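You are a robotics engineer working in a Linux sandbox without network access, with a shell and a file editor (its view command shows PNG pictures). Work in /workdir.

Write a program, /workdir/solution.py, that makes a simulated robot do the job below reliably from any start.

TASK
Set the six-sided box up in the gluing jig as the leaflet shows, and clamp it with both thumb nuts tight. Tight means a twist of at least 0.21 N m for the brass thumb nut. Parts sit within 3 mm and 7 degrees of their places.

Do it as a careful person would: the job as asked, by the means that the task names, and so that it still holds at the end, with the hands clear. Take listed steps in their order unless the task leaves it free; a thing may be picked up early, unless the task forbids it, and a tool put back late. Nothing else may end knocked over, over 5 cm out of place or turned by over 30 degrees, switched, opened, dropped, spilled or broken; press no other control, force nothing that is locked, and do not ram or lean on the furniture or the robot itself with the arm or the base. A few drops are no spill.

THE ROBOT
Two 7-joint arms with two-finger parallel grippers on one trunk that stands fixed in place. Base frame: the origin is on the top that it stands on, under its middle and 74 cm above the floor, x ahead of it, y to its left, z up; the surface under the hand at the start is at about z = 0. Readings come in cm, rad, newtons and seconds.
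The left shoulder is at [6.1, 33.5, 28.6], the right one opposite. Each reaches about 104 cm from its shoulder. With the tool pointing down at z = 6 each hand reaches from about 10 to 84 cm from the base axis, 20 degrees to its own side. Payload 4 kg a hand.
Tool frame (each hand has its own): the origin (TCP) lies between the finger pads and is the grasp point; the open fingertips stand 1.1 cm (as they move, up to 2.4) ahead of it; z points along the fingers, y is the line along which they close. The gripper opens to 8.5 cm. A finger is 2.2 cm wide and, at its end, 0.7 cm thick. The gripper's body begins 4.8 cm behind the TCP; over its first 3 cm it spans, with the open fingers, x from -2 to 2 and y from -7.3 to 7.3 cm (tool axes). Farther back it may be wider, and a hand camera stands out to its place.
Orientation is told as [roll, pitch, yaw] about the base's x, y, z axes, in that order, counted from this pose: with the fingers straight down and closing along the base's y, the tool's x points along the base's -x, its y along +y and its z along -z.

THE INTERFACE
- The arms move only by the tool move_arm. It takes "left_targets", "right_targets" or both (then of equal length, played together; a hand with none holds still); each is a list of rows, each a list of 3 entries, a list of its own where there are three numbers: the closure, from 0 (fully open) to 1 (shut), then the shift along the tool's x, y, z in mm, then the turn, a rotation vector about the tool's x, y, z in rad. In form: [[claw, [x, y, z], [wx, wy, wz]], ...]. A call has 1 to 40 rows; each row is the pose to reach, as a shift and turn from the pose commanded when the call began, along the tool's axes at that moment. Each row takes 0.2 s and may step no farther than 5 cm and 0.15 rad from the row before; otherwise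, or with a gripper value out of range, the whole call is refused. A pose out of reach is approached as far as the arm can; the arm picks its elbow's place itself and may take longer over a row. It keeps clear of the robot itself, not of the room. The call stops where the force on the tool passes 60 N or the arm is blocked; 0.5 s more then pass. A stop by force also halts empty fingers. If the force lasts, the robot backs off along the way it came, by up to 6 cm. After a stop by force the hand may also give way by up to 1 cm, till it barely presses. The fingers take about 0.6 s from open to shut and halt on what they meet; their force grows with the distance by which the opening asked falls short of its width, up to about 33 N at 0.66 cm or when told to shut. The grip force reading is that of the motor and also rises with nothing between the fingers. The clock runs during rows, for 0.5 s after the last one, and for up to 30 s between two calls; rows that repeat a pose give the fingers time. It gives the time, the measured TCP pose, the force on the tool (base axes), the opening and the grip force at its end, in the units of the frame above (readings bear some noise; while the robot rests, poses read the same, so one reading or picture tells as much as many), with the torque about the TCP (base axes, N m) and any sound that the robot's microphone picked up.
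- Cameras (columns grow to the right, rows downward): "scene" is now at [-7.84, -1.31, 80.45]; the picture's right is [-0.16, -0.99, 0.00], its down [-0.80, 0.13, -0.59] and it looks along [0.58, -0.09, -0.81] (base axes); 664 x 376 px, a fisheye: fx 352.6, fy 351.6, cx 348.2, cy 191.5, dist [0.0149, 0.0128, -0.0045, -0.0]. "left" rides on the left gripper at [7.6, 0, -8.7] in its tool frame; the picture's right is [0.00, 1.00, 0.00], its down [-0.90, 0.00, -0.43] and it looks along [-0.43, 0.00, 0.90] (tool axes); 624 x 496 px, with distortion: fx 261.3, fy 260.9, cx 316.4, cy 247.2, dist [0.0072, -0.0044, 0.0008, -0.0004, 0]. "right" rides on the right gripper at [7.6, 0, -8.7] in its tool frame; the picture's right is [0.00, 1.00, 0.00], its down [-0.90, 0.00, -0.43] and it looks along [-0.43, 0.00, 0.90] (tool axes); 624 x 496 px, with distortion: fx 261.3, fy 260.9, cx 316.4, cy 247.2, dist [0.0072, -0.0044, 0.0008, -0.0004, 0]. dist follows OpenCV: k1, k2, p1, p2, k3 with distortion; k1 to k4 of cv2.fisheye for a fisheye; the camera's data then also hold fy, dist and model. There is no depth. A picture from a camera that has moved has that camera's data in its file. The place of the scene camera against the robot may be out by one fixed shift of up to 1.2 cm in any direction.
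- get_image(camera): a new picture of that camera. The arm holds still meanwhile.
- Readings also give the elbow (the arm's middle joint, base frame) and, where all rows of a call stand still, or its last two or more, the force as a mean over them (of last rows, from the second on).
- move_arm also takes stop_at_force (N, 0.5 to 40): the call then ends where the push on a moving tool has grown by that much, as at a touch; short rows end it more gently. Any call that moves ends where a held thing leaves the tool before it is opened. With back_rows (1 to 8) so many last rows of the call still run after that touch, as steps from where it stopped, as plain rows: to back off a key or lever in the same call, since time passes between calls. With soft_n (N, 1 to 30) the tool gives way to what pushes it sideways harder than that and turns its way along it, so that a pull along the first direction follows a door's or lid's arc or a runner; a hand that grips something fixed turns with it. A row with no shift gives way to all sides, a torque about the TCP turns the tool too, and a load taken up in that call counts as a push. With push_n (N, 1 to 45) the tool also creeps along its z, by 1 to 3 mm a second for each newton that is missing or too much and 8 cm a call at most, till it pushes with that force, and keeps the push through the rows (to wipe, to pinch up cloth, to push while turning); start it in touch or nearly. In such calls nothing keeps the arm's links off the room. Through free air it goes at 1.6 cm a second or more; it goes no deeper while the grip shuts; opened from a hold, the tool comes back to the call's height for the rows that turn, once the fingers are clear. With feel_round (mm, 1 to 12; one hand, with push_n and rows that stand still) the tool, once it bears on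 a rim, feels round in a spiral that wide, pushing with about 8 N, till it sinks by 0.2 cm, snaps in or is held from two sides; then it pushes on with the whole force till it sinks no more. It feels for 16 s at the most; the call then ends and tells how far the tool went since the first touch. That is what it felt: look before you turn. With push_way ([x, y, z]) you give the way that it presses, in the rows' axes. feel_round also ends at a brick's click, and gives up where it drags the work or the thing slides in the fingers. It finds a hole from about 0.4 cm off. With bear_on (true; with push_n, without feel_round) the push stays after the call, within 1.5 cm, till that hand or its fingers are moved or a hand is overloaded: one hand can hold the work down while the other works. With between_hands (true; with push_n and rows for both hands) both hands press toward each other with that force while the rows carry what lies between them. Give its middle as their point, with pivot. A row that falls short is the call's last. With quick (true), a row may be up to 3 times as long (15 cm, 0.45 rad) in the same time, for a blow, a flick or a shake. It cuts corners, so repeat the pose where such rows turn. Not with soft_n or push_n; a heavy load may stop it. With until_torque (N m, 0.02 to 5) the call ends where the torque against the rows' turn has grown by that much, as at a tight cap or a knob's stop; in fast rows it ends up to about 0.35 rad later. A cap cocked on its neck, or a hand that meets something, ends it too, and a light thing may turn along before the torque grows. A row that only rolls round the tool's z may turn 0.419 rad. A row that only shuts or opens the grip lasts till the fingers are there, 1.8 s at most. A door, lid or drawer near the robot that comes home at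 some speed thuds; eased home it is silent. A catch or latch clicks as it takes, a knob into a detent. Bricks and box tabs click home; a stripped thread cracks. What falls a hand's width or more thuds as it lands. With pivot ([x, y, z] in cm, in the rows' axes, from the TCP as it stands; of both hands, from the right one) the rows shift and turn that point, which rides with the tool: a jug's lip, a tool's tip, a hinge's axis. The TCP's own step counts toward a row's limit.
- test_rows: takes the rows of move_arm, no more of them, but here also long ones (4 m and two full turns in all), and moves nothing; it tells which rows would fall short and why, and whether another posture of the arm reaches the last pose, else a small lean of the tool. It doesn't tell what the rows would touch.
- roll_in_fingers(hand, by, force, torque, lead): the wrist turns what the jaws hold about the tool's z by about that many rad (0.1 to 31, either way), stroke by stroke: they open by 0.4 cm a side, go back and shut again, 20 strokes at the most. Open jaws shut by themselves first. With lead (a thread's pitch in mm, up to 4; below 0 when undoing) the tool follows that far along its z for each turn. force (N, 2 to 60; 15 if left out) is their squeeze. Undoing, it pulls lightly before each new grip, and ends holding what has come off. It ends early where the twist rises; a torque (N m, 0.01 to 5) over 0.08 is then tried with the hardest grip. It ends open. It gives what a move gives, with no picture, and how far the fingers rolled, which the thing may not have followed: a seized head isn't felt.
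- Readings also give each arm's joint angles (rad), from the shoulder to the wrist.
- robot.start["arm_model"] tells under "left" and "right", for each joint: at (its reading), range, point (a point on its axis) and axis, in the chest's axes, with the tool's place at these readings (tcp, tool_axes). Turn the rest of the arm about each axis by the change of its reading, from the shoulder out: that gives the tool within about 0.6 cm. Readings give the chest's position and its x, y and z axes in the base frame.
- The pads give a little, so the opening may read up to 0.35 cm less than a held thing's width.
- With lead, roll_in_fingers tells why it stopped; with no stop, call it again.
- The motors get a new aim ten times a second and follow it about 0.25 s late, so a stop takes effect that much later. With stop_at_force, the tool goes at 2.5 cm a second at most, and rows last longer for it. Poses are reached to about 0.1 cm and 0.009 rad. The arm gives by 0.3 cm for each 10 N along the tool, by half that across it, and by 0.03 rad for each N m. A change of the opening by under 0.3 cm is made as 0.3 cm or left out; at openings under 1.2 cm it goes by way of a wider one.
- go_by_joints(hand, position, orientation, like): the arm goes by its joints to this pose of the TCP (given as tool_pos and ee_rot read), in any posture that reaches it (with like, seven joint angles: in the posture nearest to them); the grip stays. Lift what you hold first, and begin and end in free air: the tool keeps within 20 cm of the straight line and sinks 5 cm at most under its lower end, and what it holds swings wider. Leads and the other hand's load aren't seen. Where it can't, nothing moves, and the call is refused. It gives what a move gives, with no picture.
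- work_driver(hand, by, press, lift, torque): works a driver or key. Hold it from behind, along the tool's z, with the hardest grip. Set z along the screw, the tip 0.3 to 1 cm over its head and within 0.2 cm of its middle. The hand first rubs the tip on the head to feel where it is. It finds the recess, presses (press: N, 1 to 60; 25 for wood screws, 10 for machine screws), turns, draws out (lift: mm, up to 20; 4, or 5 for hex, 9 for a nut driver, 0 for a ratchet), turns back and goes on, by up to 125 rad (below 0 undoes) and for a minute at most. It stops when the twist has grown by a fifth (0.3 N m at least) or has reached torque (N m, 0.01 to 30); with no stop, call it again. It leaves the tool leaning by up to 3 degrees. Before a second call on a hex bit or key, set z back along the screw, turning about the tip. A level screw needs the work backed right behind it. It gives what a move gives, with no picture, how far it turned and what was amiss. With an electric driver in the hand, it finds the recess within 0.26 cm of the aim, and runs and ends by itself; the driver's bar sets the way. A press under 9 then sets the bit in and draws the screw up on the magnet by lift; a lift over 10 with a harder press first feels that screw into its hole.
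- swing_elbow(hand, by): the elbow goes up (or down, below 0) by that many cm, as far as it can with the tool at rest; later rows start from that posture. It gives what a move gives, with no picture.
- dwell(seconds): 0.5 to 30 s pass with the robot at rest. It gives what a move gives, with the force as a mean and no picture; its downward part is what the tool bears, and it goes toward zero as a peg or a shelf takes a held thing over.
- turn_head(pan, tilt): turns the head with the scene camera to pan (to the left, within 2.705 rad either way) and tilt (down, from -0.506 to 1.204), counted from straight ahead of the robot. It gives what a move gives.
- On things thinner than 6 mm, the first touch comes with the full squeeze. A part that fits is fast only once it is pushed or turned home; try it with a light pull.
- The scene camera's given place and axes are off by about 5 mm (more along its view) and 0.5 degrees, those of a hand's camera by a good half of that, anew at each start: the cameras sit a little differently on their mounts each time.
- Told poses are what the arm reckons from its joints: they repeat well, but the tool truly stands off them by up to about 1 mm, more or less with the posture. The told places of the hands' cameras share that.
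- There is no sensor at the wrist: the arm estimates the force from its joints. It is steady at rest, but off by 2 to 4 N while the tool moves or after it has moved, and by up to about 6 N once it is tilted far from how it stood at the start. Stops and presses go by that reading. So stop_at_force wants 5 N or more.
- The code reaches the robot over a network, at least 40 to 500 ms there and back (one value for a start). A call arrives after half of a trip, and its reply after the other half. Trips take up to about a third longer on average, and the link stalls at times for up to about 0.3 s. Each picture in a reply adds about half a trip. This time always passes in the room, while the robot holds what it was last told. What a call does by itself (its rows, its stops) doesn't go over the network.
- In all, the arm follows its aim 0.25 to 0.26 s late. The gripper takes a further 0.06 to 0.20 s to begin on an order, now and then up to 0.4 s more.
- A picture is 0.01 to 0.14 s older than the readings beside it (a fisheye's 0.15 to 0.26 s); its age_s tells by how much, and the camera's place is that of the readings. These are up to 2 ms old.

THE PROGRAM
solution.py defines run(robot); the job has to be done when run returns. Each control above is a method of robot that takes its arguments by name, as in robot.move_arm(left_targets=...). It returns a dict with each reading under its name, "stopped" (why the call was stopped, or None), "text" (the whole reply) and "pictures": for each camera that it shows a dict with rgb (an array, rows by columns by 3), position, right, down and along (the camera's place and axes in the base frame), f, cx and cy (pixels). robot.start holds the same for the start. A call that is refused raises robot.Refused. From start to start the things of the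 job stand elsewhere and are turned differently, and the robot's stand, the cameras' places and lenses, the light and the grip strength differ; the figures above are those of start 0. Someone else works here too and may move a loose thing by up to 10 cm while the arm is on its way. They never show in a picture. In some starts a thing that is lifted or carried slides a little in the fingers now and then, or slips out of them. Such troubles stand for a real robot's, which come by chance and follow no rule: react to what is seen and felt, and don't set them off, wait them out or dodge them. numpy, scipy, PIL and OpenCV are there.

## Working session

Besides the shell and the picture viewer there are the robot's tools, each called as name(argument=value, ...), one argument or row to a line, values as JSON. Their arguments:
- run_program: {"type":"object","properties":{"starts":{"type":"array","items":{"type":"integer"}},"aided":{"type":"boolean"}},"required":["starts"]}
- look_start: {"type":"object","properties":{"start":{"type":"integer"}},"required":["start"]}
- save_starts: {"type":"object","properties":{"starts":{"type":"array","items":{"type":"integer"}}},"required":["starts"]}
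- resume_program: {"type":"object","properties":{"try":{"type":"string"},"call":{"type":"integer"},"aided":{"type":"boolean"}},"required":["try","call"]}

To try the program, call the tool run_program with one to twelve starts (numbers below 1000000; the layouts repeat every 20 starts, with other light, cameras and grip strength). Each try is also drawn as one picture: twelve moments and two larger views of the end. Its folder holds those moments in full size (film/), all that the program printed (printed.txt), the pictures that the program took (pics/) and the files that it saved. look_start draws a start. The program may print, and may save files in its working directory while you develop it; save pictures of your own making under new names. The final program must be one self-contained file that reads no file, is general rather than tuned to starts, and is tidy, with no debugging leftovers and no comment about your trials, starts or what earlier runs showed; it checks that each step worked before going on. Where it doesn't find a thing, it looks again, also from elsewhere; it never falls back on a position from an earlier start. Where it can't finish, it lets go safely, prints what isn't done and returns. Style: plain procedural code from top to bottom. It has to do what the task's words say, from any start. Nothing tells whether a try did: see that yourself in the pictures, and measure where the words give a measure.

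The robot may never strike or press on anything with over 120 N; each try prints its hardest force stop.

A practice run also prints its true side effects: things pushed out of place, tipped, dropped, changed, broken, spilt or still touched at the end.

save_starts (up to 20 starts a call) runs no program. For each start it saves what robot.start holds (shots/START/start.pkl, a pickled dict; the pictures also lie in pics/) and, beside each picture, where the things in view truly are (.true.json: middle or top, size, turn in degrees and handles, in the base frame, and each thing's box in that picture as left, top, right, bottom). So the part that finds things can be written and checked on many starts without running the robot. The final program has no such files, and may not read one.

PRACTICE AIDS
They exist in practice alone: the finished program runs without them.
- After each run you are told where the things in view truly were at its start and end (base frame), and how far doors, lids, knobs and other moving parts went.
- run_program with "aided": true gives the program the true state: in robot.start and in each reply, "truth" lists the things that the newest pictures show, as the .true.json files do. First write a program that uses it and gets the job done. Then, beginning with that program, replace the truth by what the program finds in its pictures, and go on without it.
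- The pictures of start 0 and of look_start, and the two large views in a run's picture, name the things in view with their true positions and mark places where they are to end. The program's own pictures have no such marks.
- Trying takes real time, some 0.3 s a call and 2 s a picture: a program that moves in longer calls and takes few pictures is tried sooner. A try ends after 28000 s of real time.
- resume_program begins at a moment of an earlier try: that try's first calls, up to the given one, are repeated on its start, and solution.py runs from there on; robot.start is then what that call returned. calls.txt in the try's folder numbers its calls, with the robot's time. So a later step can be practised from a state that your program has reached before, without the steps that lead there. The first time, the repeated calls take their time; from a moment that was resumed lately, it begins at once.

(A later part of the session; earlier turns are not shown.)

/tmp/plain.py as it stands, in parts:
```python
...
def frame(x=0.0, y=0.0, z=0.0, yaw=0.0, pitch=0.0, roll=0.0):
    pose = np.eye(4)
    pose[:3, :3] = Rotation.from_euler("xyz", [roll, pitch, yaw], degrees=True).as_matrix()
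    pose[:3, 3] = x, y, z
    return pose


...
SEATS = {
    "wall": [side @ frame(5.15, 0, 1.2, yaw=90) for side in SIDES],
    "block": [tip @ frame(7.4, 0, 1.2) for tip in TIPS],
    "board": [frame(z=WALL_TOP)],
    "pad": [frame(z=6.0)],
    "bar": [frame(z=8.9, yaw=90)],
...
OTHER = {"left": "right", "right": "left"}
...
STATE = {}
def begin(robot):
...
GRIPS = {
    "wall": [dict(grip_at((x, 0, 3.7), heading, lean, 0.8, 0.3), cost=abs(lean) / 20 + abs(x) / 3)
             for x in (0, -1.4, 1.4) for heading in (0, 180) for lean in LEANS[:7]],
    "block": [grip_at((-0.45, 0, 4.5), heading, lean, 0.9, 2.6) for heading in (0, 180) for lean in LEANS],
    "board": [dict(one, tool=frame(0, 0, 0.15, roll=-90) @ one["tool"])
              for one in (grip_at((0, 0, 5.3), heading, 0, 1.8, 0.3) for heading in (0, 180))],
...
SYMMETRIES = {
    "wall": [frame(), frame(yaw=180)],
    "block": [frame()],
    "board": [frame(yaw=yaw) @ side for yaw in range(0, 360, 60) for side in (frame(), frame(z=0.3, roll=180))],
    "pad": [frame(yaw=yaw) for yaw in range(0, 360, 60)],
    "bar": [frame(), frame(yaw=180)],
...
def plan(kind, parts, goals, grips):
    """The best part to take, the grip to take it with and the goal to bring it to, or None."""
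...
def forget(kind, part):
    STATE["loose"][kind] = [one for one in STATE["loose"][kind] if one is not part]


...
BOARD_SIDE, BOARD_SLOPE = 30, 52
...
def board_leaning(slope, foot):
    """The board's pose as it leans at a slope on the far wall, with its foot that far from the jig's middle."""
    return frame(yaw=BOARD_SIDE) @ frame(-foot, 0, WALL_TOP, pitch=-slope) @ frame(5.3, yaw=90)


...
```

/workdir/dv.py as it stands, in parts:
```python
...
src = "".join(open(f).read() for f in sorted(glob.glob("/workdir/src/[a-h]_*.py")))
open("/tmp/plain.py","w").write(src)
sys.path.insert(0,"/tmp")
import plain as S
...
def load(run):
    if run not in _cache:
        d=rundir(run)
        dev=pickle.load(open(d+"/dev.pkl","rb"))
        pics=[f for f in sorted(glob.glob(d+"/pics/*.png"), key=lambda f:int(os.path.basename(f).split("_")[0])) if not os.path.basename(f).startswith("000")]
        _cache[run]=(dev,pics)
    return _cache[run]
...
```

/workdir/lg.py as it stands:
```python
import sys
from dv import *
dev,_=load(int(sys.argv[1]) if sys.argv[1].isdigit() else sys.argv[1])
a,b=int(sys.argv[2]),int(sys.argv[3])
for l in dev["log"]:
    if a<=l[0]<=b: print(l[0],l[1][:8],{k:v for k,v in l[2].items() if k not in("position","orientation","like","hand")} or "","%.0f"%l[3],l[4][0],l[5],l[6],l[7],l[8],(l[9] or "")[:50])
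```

View /workdir/v/a.png

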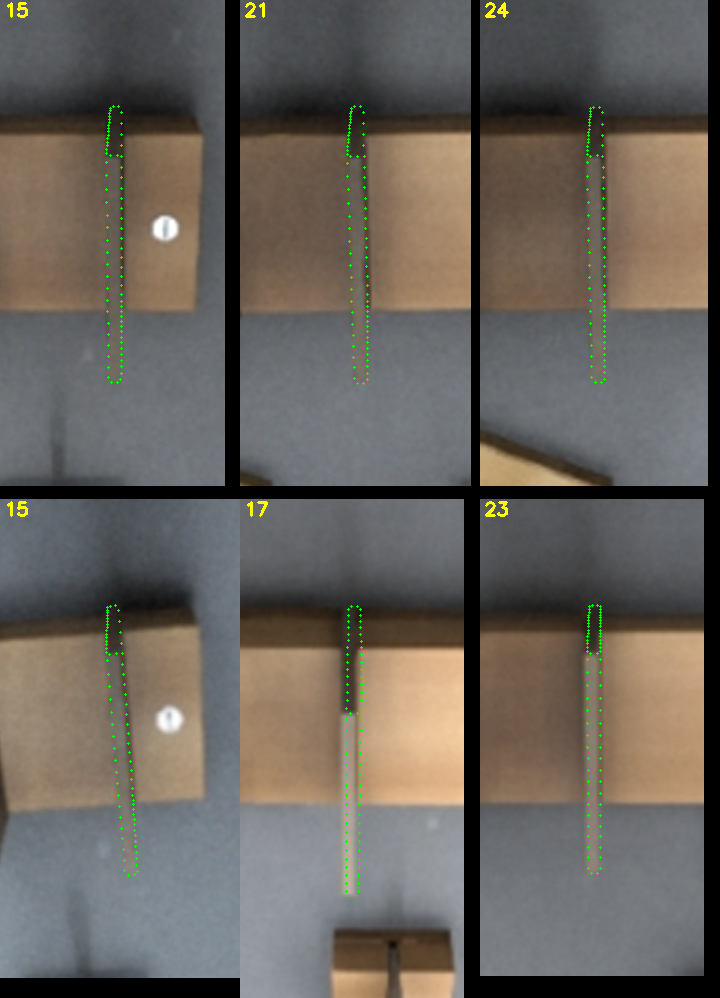

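```bash
cd /workdir; cat > t3.py <<'E'
import sys,pickle,types,time,glob,json
from dv import *
NAME={'small wall board':'wall','red corner block':'block','six-sided bottom board':'board','pressing pad':'pad','green clamp bar':'bar','brass thumb nut':'nut'}
def truth(s):
    seen={}
    for f in glob.glob(f'shots/{s}/pics/*.true.json'):
        for t in json.load(open(f))['things']: seen[(t['name'],tuple(t['centre']))]=t
    b=[t for t in seen.values() if t['name'].startswith('six')][0]['centre']; J=frame(b[0]+4,b[1]-33.5)
    L={k:[] for k in SEATS}
    for t in seen.values():
        k=NAME.get(t['name'])
        if not k: continue
        T=inv(J)@frame(*t['centre'][:2],yaw=t['yaw'])
        L[k].append(T@{'wall':frame(z=.6),'block':frame(.52),'pad':frame(yaw=30),'board':frame(z=5.9,yaw=90,roll=90)@frame(z=-.15)}.get(k,frame()))
    return J,L
def setup(s):
    d=pickle.load(open(f'shots/{s}/start.pkl','rb')); begin(types.SimpleNamespace(start=d))
    J,L=truth(s)
    for h in OTHER: STATE[h]['jig']=J
    STATE['jig_known']=True
    for k in L: STATE['loose'][k]=L[k]
    return J,L
if __name__=="__main__":
  for s in map(int,sys.argv[1:]):
    J,L=setup(s); t=time.time(); txt=""
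    for kind in SEATS:
        txt+=" "+kind+":"
        for n,seat in enumerate(SEATS[kind]):
            if not STATE['loose'][kind]: txt+=" ?"; continue
            st=board_leaning(BOARD_SLOPE,5.05) if kind=="board" else seat
            m=plan(kind,STATE['loose'][kind],[(st@u,0) for u in SYMMETRIES[kind]],GRIPS[kind])
            if m is None:
                p=STATE['loose'][kind][0]; txt+=" X(%.0f,%.0f,%.0f)"%(*(J@p)[:2,3],np.degrees(np.arctan2(p[1,0],p[0,0])))
            else:
                p=m['part']; txt+=" %.1f"%m['cost']
            forget(kind,p); STATE['seated'][kind][n]=seat
    print(s,"(%.0f,%.0f)"%tuple(J[:2,3]),txt,"t=%.0f"%(time.time()-t),flush=True)
E
python3 t3.py 0 1 2 3 4 5 6 7 8 9 > /tmp/a.txt & python3 t3.py 10 11 12 13 14 15 16 17 18 19 > /tmp/b.txt; wait; cat /tmp/a.txt /tmp/b.txt
```

```text
0 (37,-6)  wall: 0.2 3.3 0.1 0.2 3.4 0.1 block: 1.0 3.6 3.6 1.0 3.5 3.5 board: 0.1 pad: 0.1 bar: 2.2 nut: 0.1 ? t=23
1 (32,-6)  wall: 0.2 3.3 0.1 0.2 3.4 0.1 block: 1.1 3.6 3.6 1.0 X(26,-24,76) X(25,-38,-3) board: X(28,28,-90) pad: 0.1 bar: 2.1 nut: 0.1 ? t=20
2 (37,-1)  wall: 0.2 3.3 0.1 0.2 3.4 0.1 block: 1.1 4.2 3.6 1.5 3.5 X(27,-39,-85) board: 0.1 pad: 0.1 bar: 2.2 nut: 0.1 ? t=21
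3 (37,-1)  wall: 0.2 3.3 0.1 0.2 3.4 0.1 block: 1.0 3.4 3.6 1.1 3.6 3.7 board: 0.1 pad: 0.1 bar: 2.2 nut: 0.1 ? t=21
4 (32,9)  wall: 0.2 4.6 0.1 0.2 3.4 1.7 block: 0.9 3.7 3.6 0.8 3.7 X(19,-8,103) board: 0.1 pad: 0.1 bar: 2.2 nut: 0.1 ? t=17
5 (37,9)  wall: 0.1 4.5 0.1 0.1 3.3 0.6 block: 0.9 3.4 3.4 1.1 3.5 6.5 board: 0.1 pad: 0.0 bar: 2.1 nut: X(12,-20,-53) ? t=18
6 (37,4)  wall: 0.2 4.4 0.1 0.2 3.4 0.1 block: 1.1 3.4 3.6 1.1 3.9 X(15,-30,-25) board: 0.1 pad: 0.1 bar: 2.1 nut: 0.1 ? t=21
7 (27,-11)  wall: 0.2 4.3 0.1 0.2 3.4 0.2 block: 1.0 5.9 3.7 X(7,-12,-105) ? ? board: X(23,22,-90) pad: 0.0 bar: 2.1 nut: ? ? t=12
8 (37,4)  wall: 0.2 4.4 0.1 0.2 3.4 0.1 block: 1.0 3.7 3.6 1.0 3.5 X(25,-28,72) board: 0.1 pad: 0.1 bar: 2.1 nut: 0.2 ? t=16
9 (32,9)  wall: 0.2 4.5 0.1 0.2 3.4 2.5 block: 0.9 3.4 3.4 0.9 3.5 4.9 board: 0.1 pad: 0.1 bar: 2.2 nut: X(26,-36,19) ? t=14Traceback (most recent call last):
  File "/workdir/t3.py", line 25, in <module>
    J,L=setup(s); t=time.time(); txt=""
        ~~~~~^^^
  File "/workdir/t3.py", line 17, in setup
    d=pickle.load(open(f'shots/{s}/start.pkl','rb')); begin(types.SimpleNamespace(start=d))
                                                      ^^^^^
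NameError: name 'begin' is not defined
```

```bash
cd /workdir; sed -i 's#open("/tmp/plain.py","w").write(src)#import tempfile; _d=tempfile.mkdtemp(); open(_d+"/plain.py","w").write(src)#; s#sys.path.insert(0,"/tmp")#sys.path.insert(0,_d)#' dv.py; python3 lg.py runs/013_start2 55 68 | cut -c1-150; python3 -c "
import pickle
d=pickle.load(open('shots/0/start.pkl','rb')); print(d['arm_model']['right']['range'])"; cat runs/013_start2/printed.txt | sed -n '/MARK set_part block 0/,/MARK set_part block 1/p' | cut -c1-170
```

```text
55 move_arm {'stop_at_force': 10} 139 l (4.81 2.77 9.37 | 179.8 0.1 -60.2) [1.4, -0.4, -1.5] 0.29 [0.73, 0.64, 0.02, 1.71, -0.02, 0.8, 0.36] 
56 move_arm {'stop_at_force': 10} 141 l (4.42 2.58 8.20 | 179.8 0.1 -60.2) [1.8, 0.3, -1.0] 0.29 [0.74, 0.66, 0.02, 1.72, -0.02, 0.76, 0.35] 
57 move_arm {'stop_at_force': 7} 144 l (4.47 2.56 7.87 | 179.8 0.1 -60.2) [1.1, 0.2, -0.6] 0.29 [0.73, 0.66, 0.02, 1.72, -0.02, 0.76, 0.35] stopped in
58 move_arm  145 l (4.49 2.55 7.86 | 179.8 -0.0 -60.2) [0.4, 1.1, 3.4] 0.29 [0.73, 0.66, 0.02, 1.73, -0.02, 0.75, 0.35] 
59 move_arm  146 l (4.47 2.56 7.84 | 179.9 -0.4 -60.2) [1.7, -0.3, 2.2] 0.29 [0.73, 0.66, 0.02, 1.73, -0.02, 0.74, 0.35] 
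60 move_arm  148 l (4.51 2.46 7.88 | 179.9 -0.0 -60.2) [0.8, 1.6, 3.2] 0.29 [0.73, 0.66, 0.02, 1.72, -0.02, 0.75, 0.35] 
61 move_arm  150 l (4.47 2.55 7.87 | 179.9 -0.3 -60.2) [1.7, -1.0, 2.1] 0.29 [0.73, 0.66, 0.02, 1.73, -0.02, 0.74, 0.35] 
62 move_arm  152 l (4.54 2.40 7.87 | 179.9 -0.0 -60.2) [0.5, 1.6, 3.3] 0.29 [0.74, 0.67, 0.02, 1.72, -0.02, 0.76, 0.34] 
63 move_arm  154 l (4.42 2.56 7.86 | 179.9 -0.4 -60.3) [1.7, -1.1, 1.9] 0.29 [0.73, 0.66, 0.01, 1.74, -0.02, 0.74, 0.35] 
64 move_arm  157 l (4.63 2.38 7.87 | 179.8 -0.0 -60.2) [0.7, 1.9, 3.3] 0.29 [0.73, 0.67, 0.02, 1.72, -0.02, 0.76, 0.34] 
65 move_arm  159 l (4.38 2.67 7.75 | 179.8 -0.3 -60.2) [1.9, -2.8, 0.6] 0.29 [0.73, 0.66, 0.01, 1.74, -0.02, 0.74, 0.35] 
66 move_arm  162 l (4.50 2.54 7.68 | 179.8 0.8 -60.1) [-0.2, 3.9, -0.1] 0.29 [0.74, 0.68, 0.02, 1.71, -0.02, 0.77, 0.34] 
67 move_arm  163 l (4.48 2.58 7.66 | 179.9 0.3 -60.2) [0.7, 1.0, -0.2] 0.29 [0.73, 0.67, 0.02, 1.72, -0.02, 0.75, 0.34] 
68 move_arm {'stop_at_force': 7} 166 l (4.51 2.59 6.48 | 179.8 0.3 -60.2) [-0.7, 1.7, 3.0] 0.29 [0.73, 0.69, 0.01, 1.73, -0.02, 0.73, 0.34] 
[[-3.05433, 3.05433], [-2.19911, 2.19911], [-3.05433, 3.05433], [0.03491, 2.53073], [-3.05433, 3.05433], [-2.04204, 2.04204], [-3.05433, 3.05433]]
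[175 374s] MARK set_part block 0
[175 374s] plan block cost 1.0 part (1.83 -47.70 -0.00 | -0.0 -0.0 -72.2) grip (-0.45 0.00 6.00 | 0.0 0.0 180.0)
[177 384s] go_by_joints right (1.69 -47.25 13.03 | 180.0 -0.3 -72.2) [0.0, 0.5, -2.3] 8.53  
[178 384s] look_again block pic 35 support 0.94 at (1.89 -47.72 0.00 | 0.0 0.1 -72.6) moved 0.07 0.4
[184 394s] pick block True width 2.61
[186 401s] go_by_joints right (7.41 -0.00 14.19 | -180.0 0.0 -0.2) [1.2, -1.9, -2.2] 2.61  
[187 401s] TRUE held red corner block off in part axes [ 0.05  0.14 -0.7 ] tilt 2 yaw 0.0 believed (44.87 -1.14 8.25 | 0.0 0.1 -0.4)
[187 401s] measure_grip True pic 36 support 0.85 change in part frame (0.20 0.02 -0.62 | -0.0 -2.7 0.0)
[187 401s] jig_in pic 36 support 0.98 at (0.01 0.02 0.00 | 0.0 0.0 0.0)
[190 412s] lower_into True off (0.04 0.03 -0.02 | 0.0 -0.1 -0.1) force [2.6, -0.5, 3.6]
[194 416s] check_seat block True pic 37 support 0.95 at (7.44 0.06 1.38 | -0.2 0.3 -0.3) off (0.04 0.06 0.18 | -0.2 0.3 -0.3)
[194 416s] MARK set_part block 1
```

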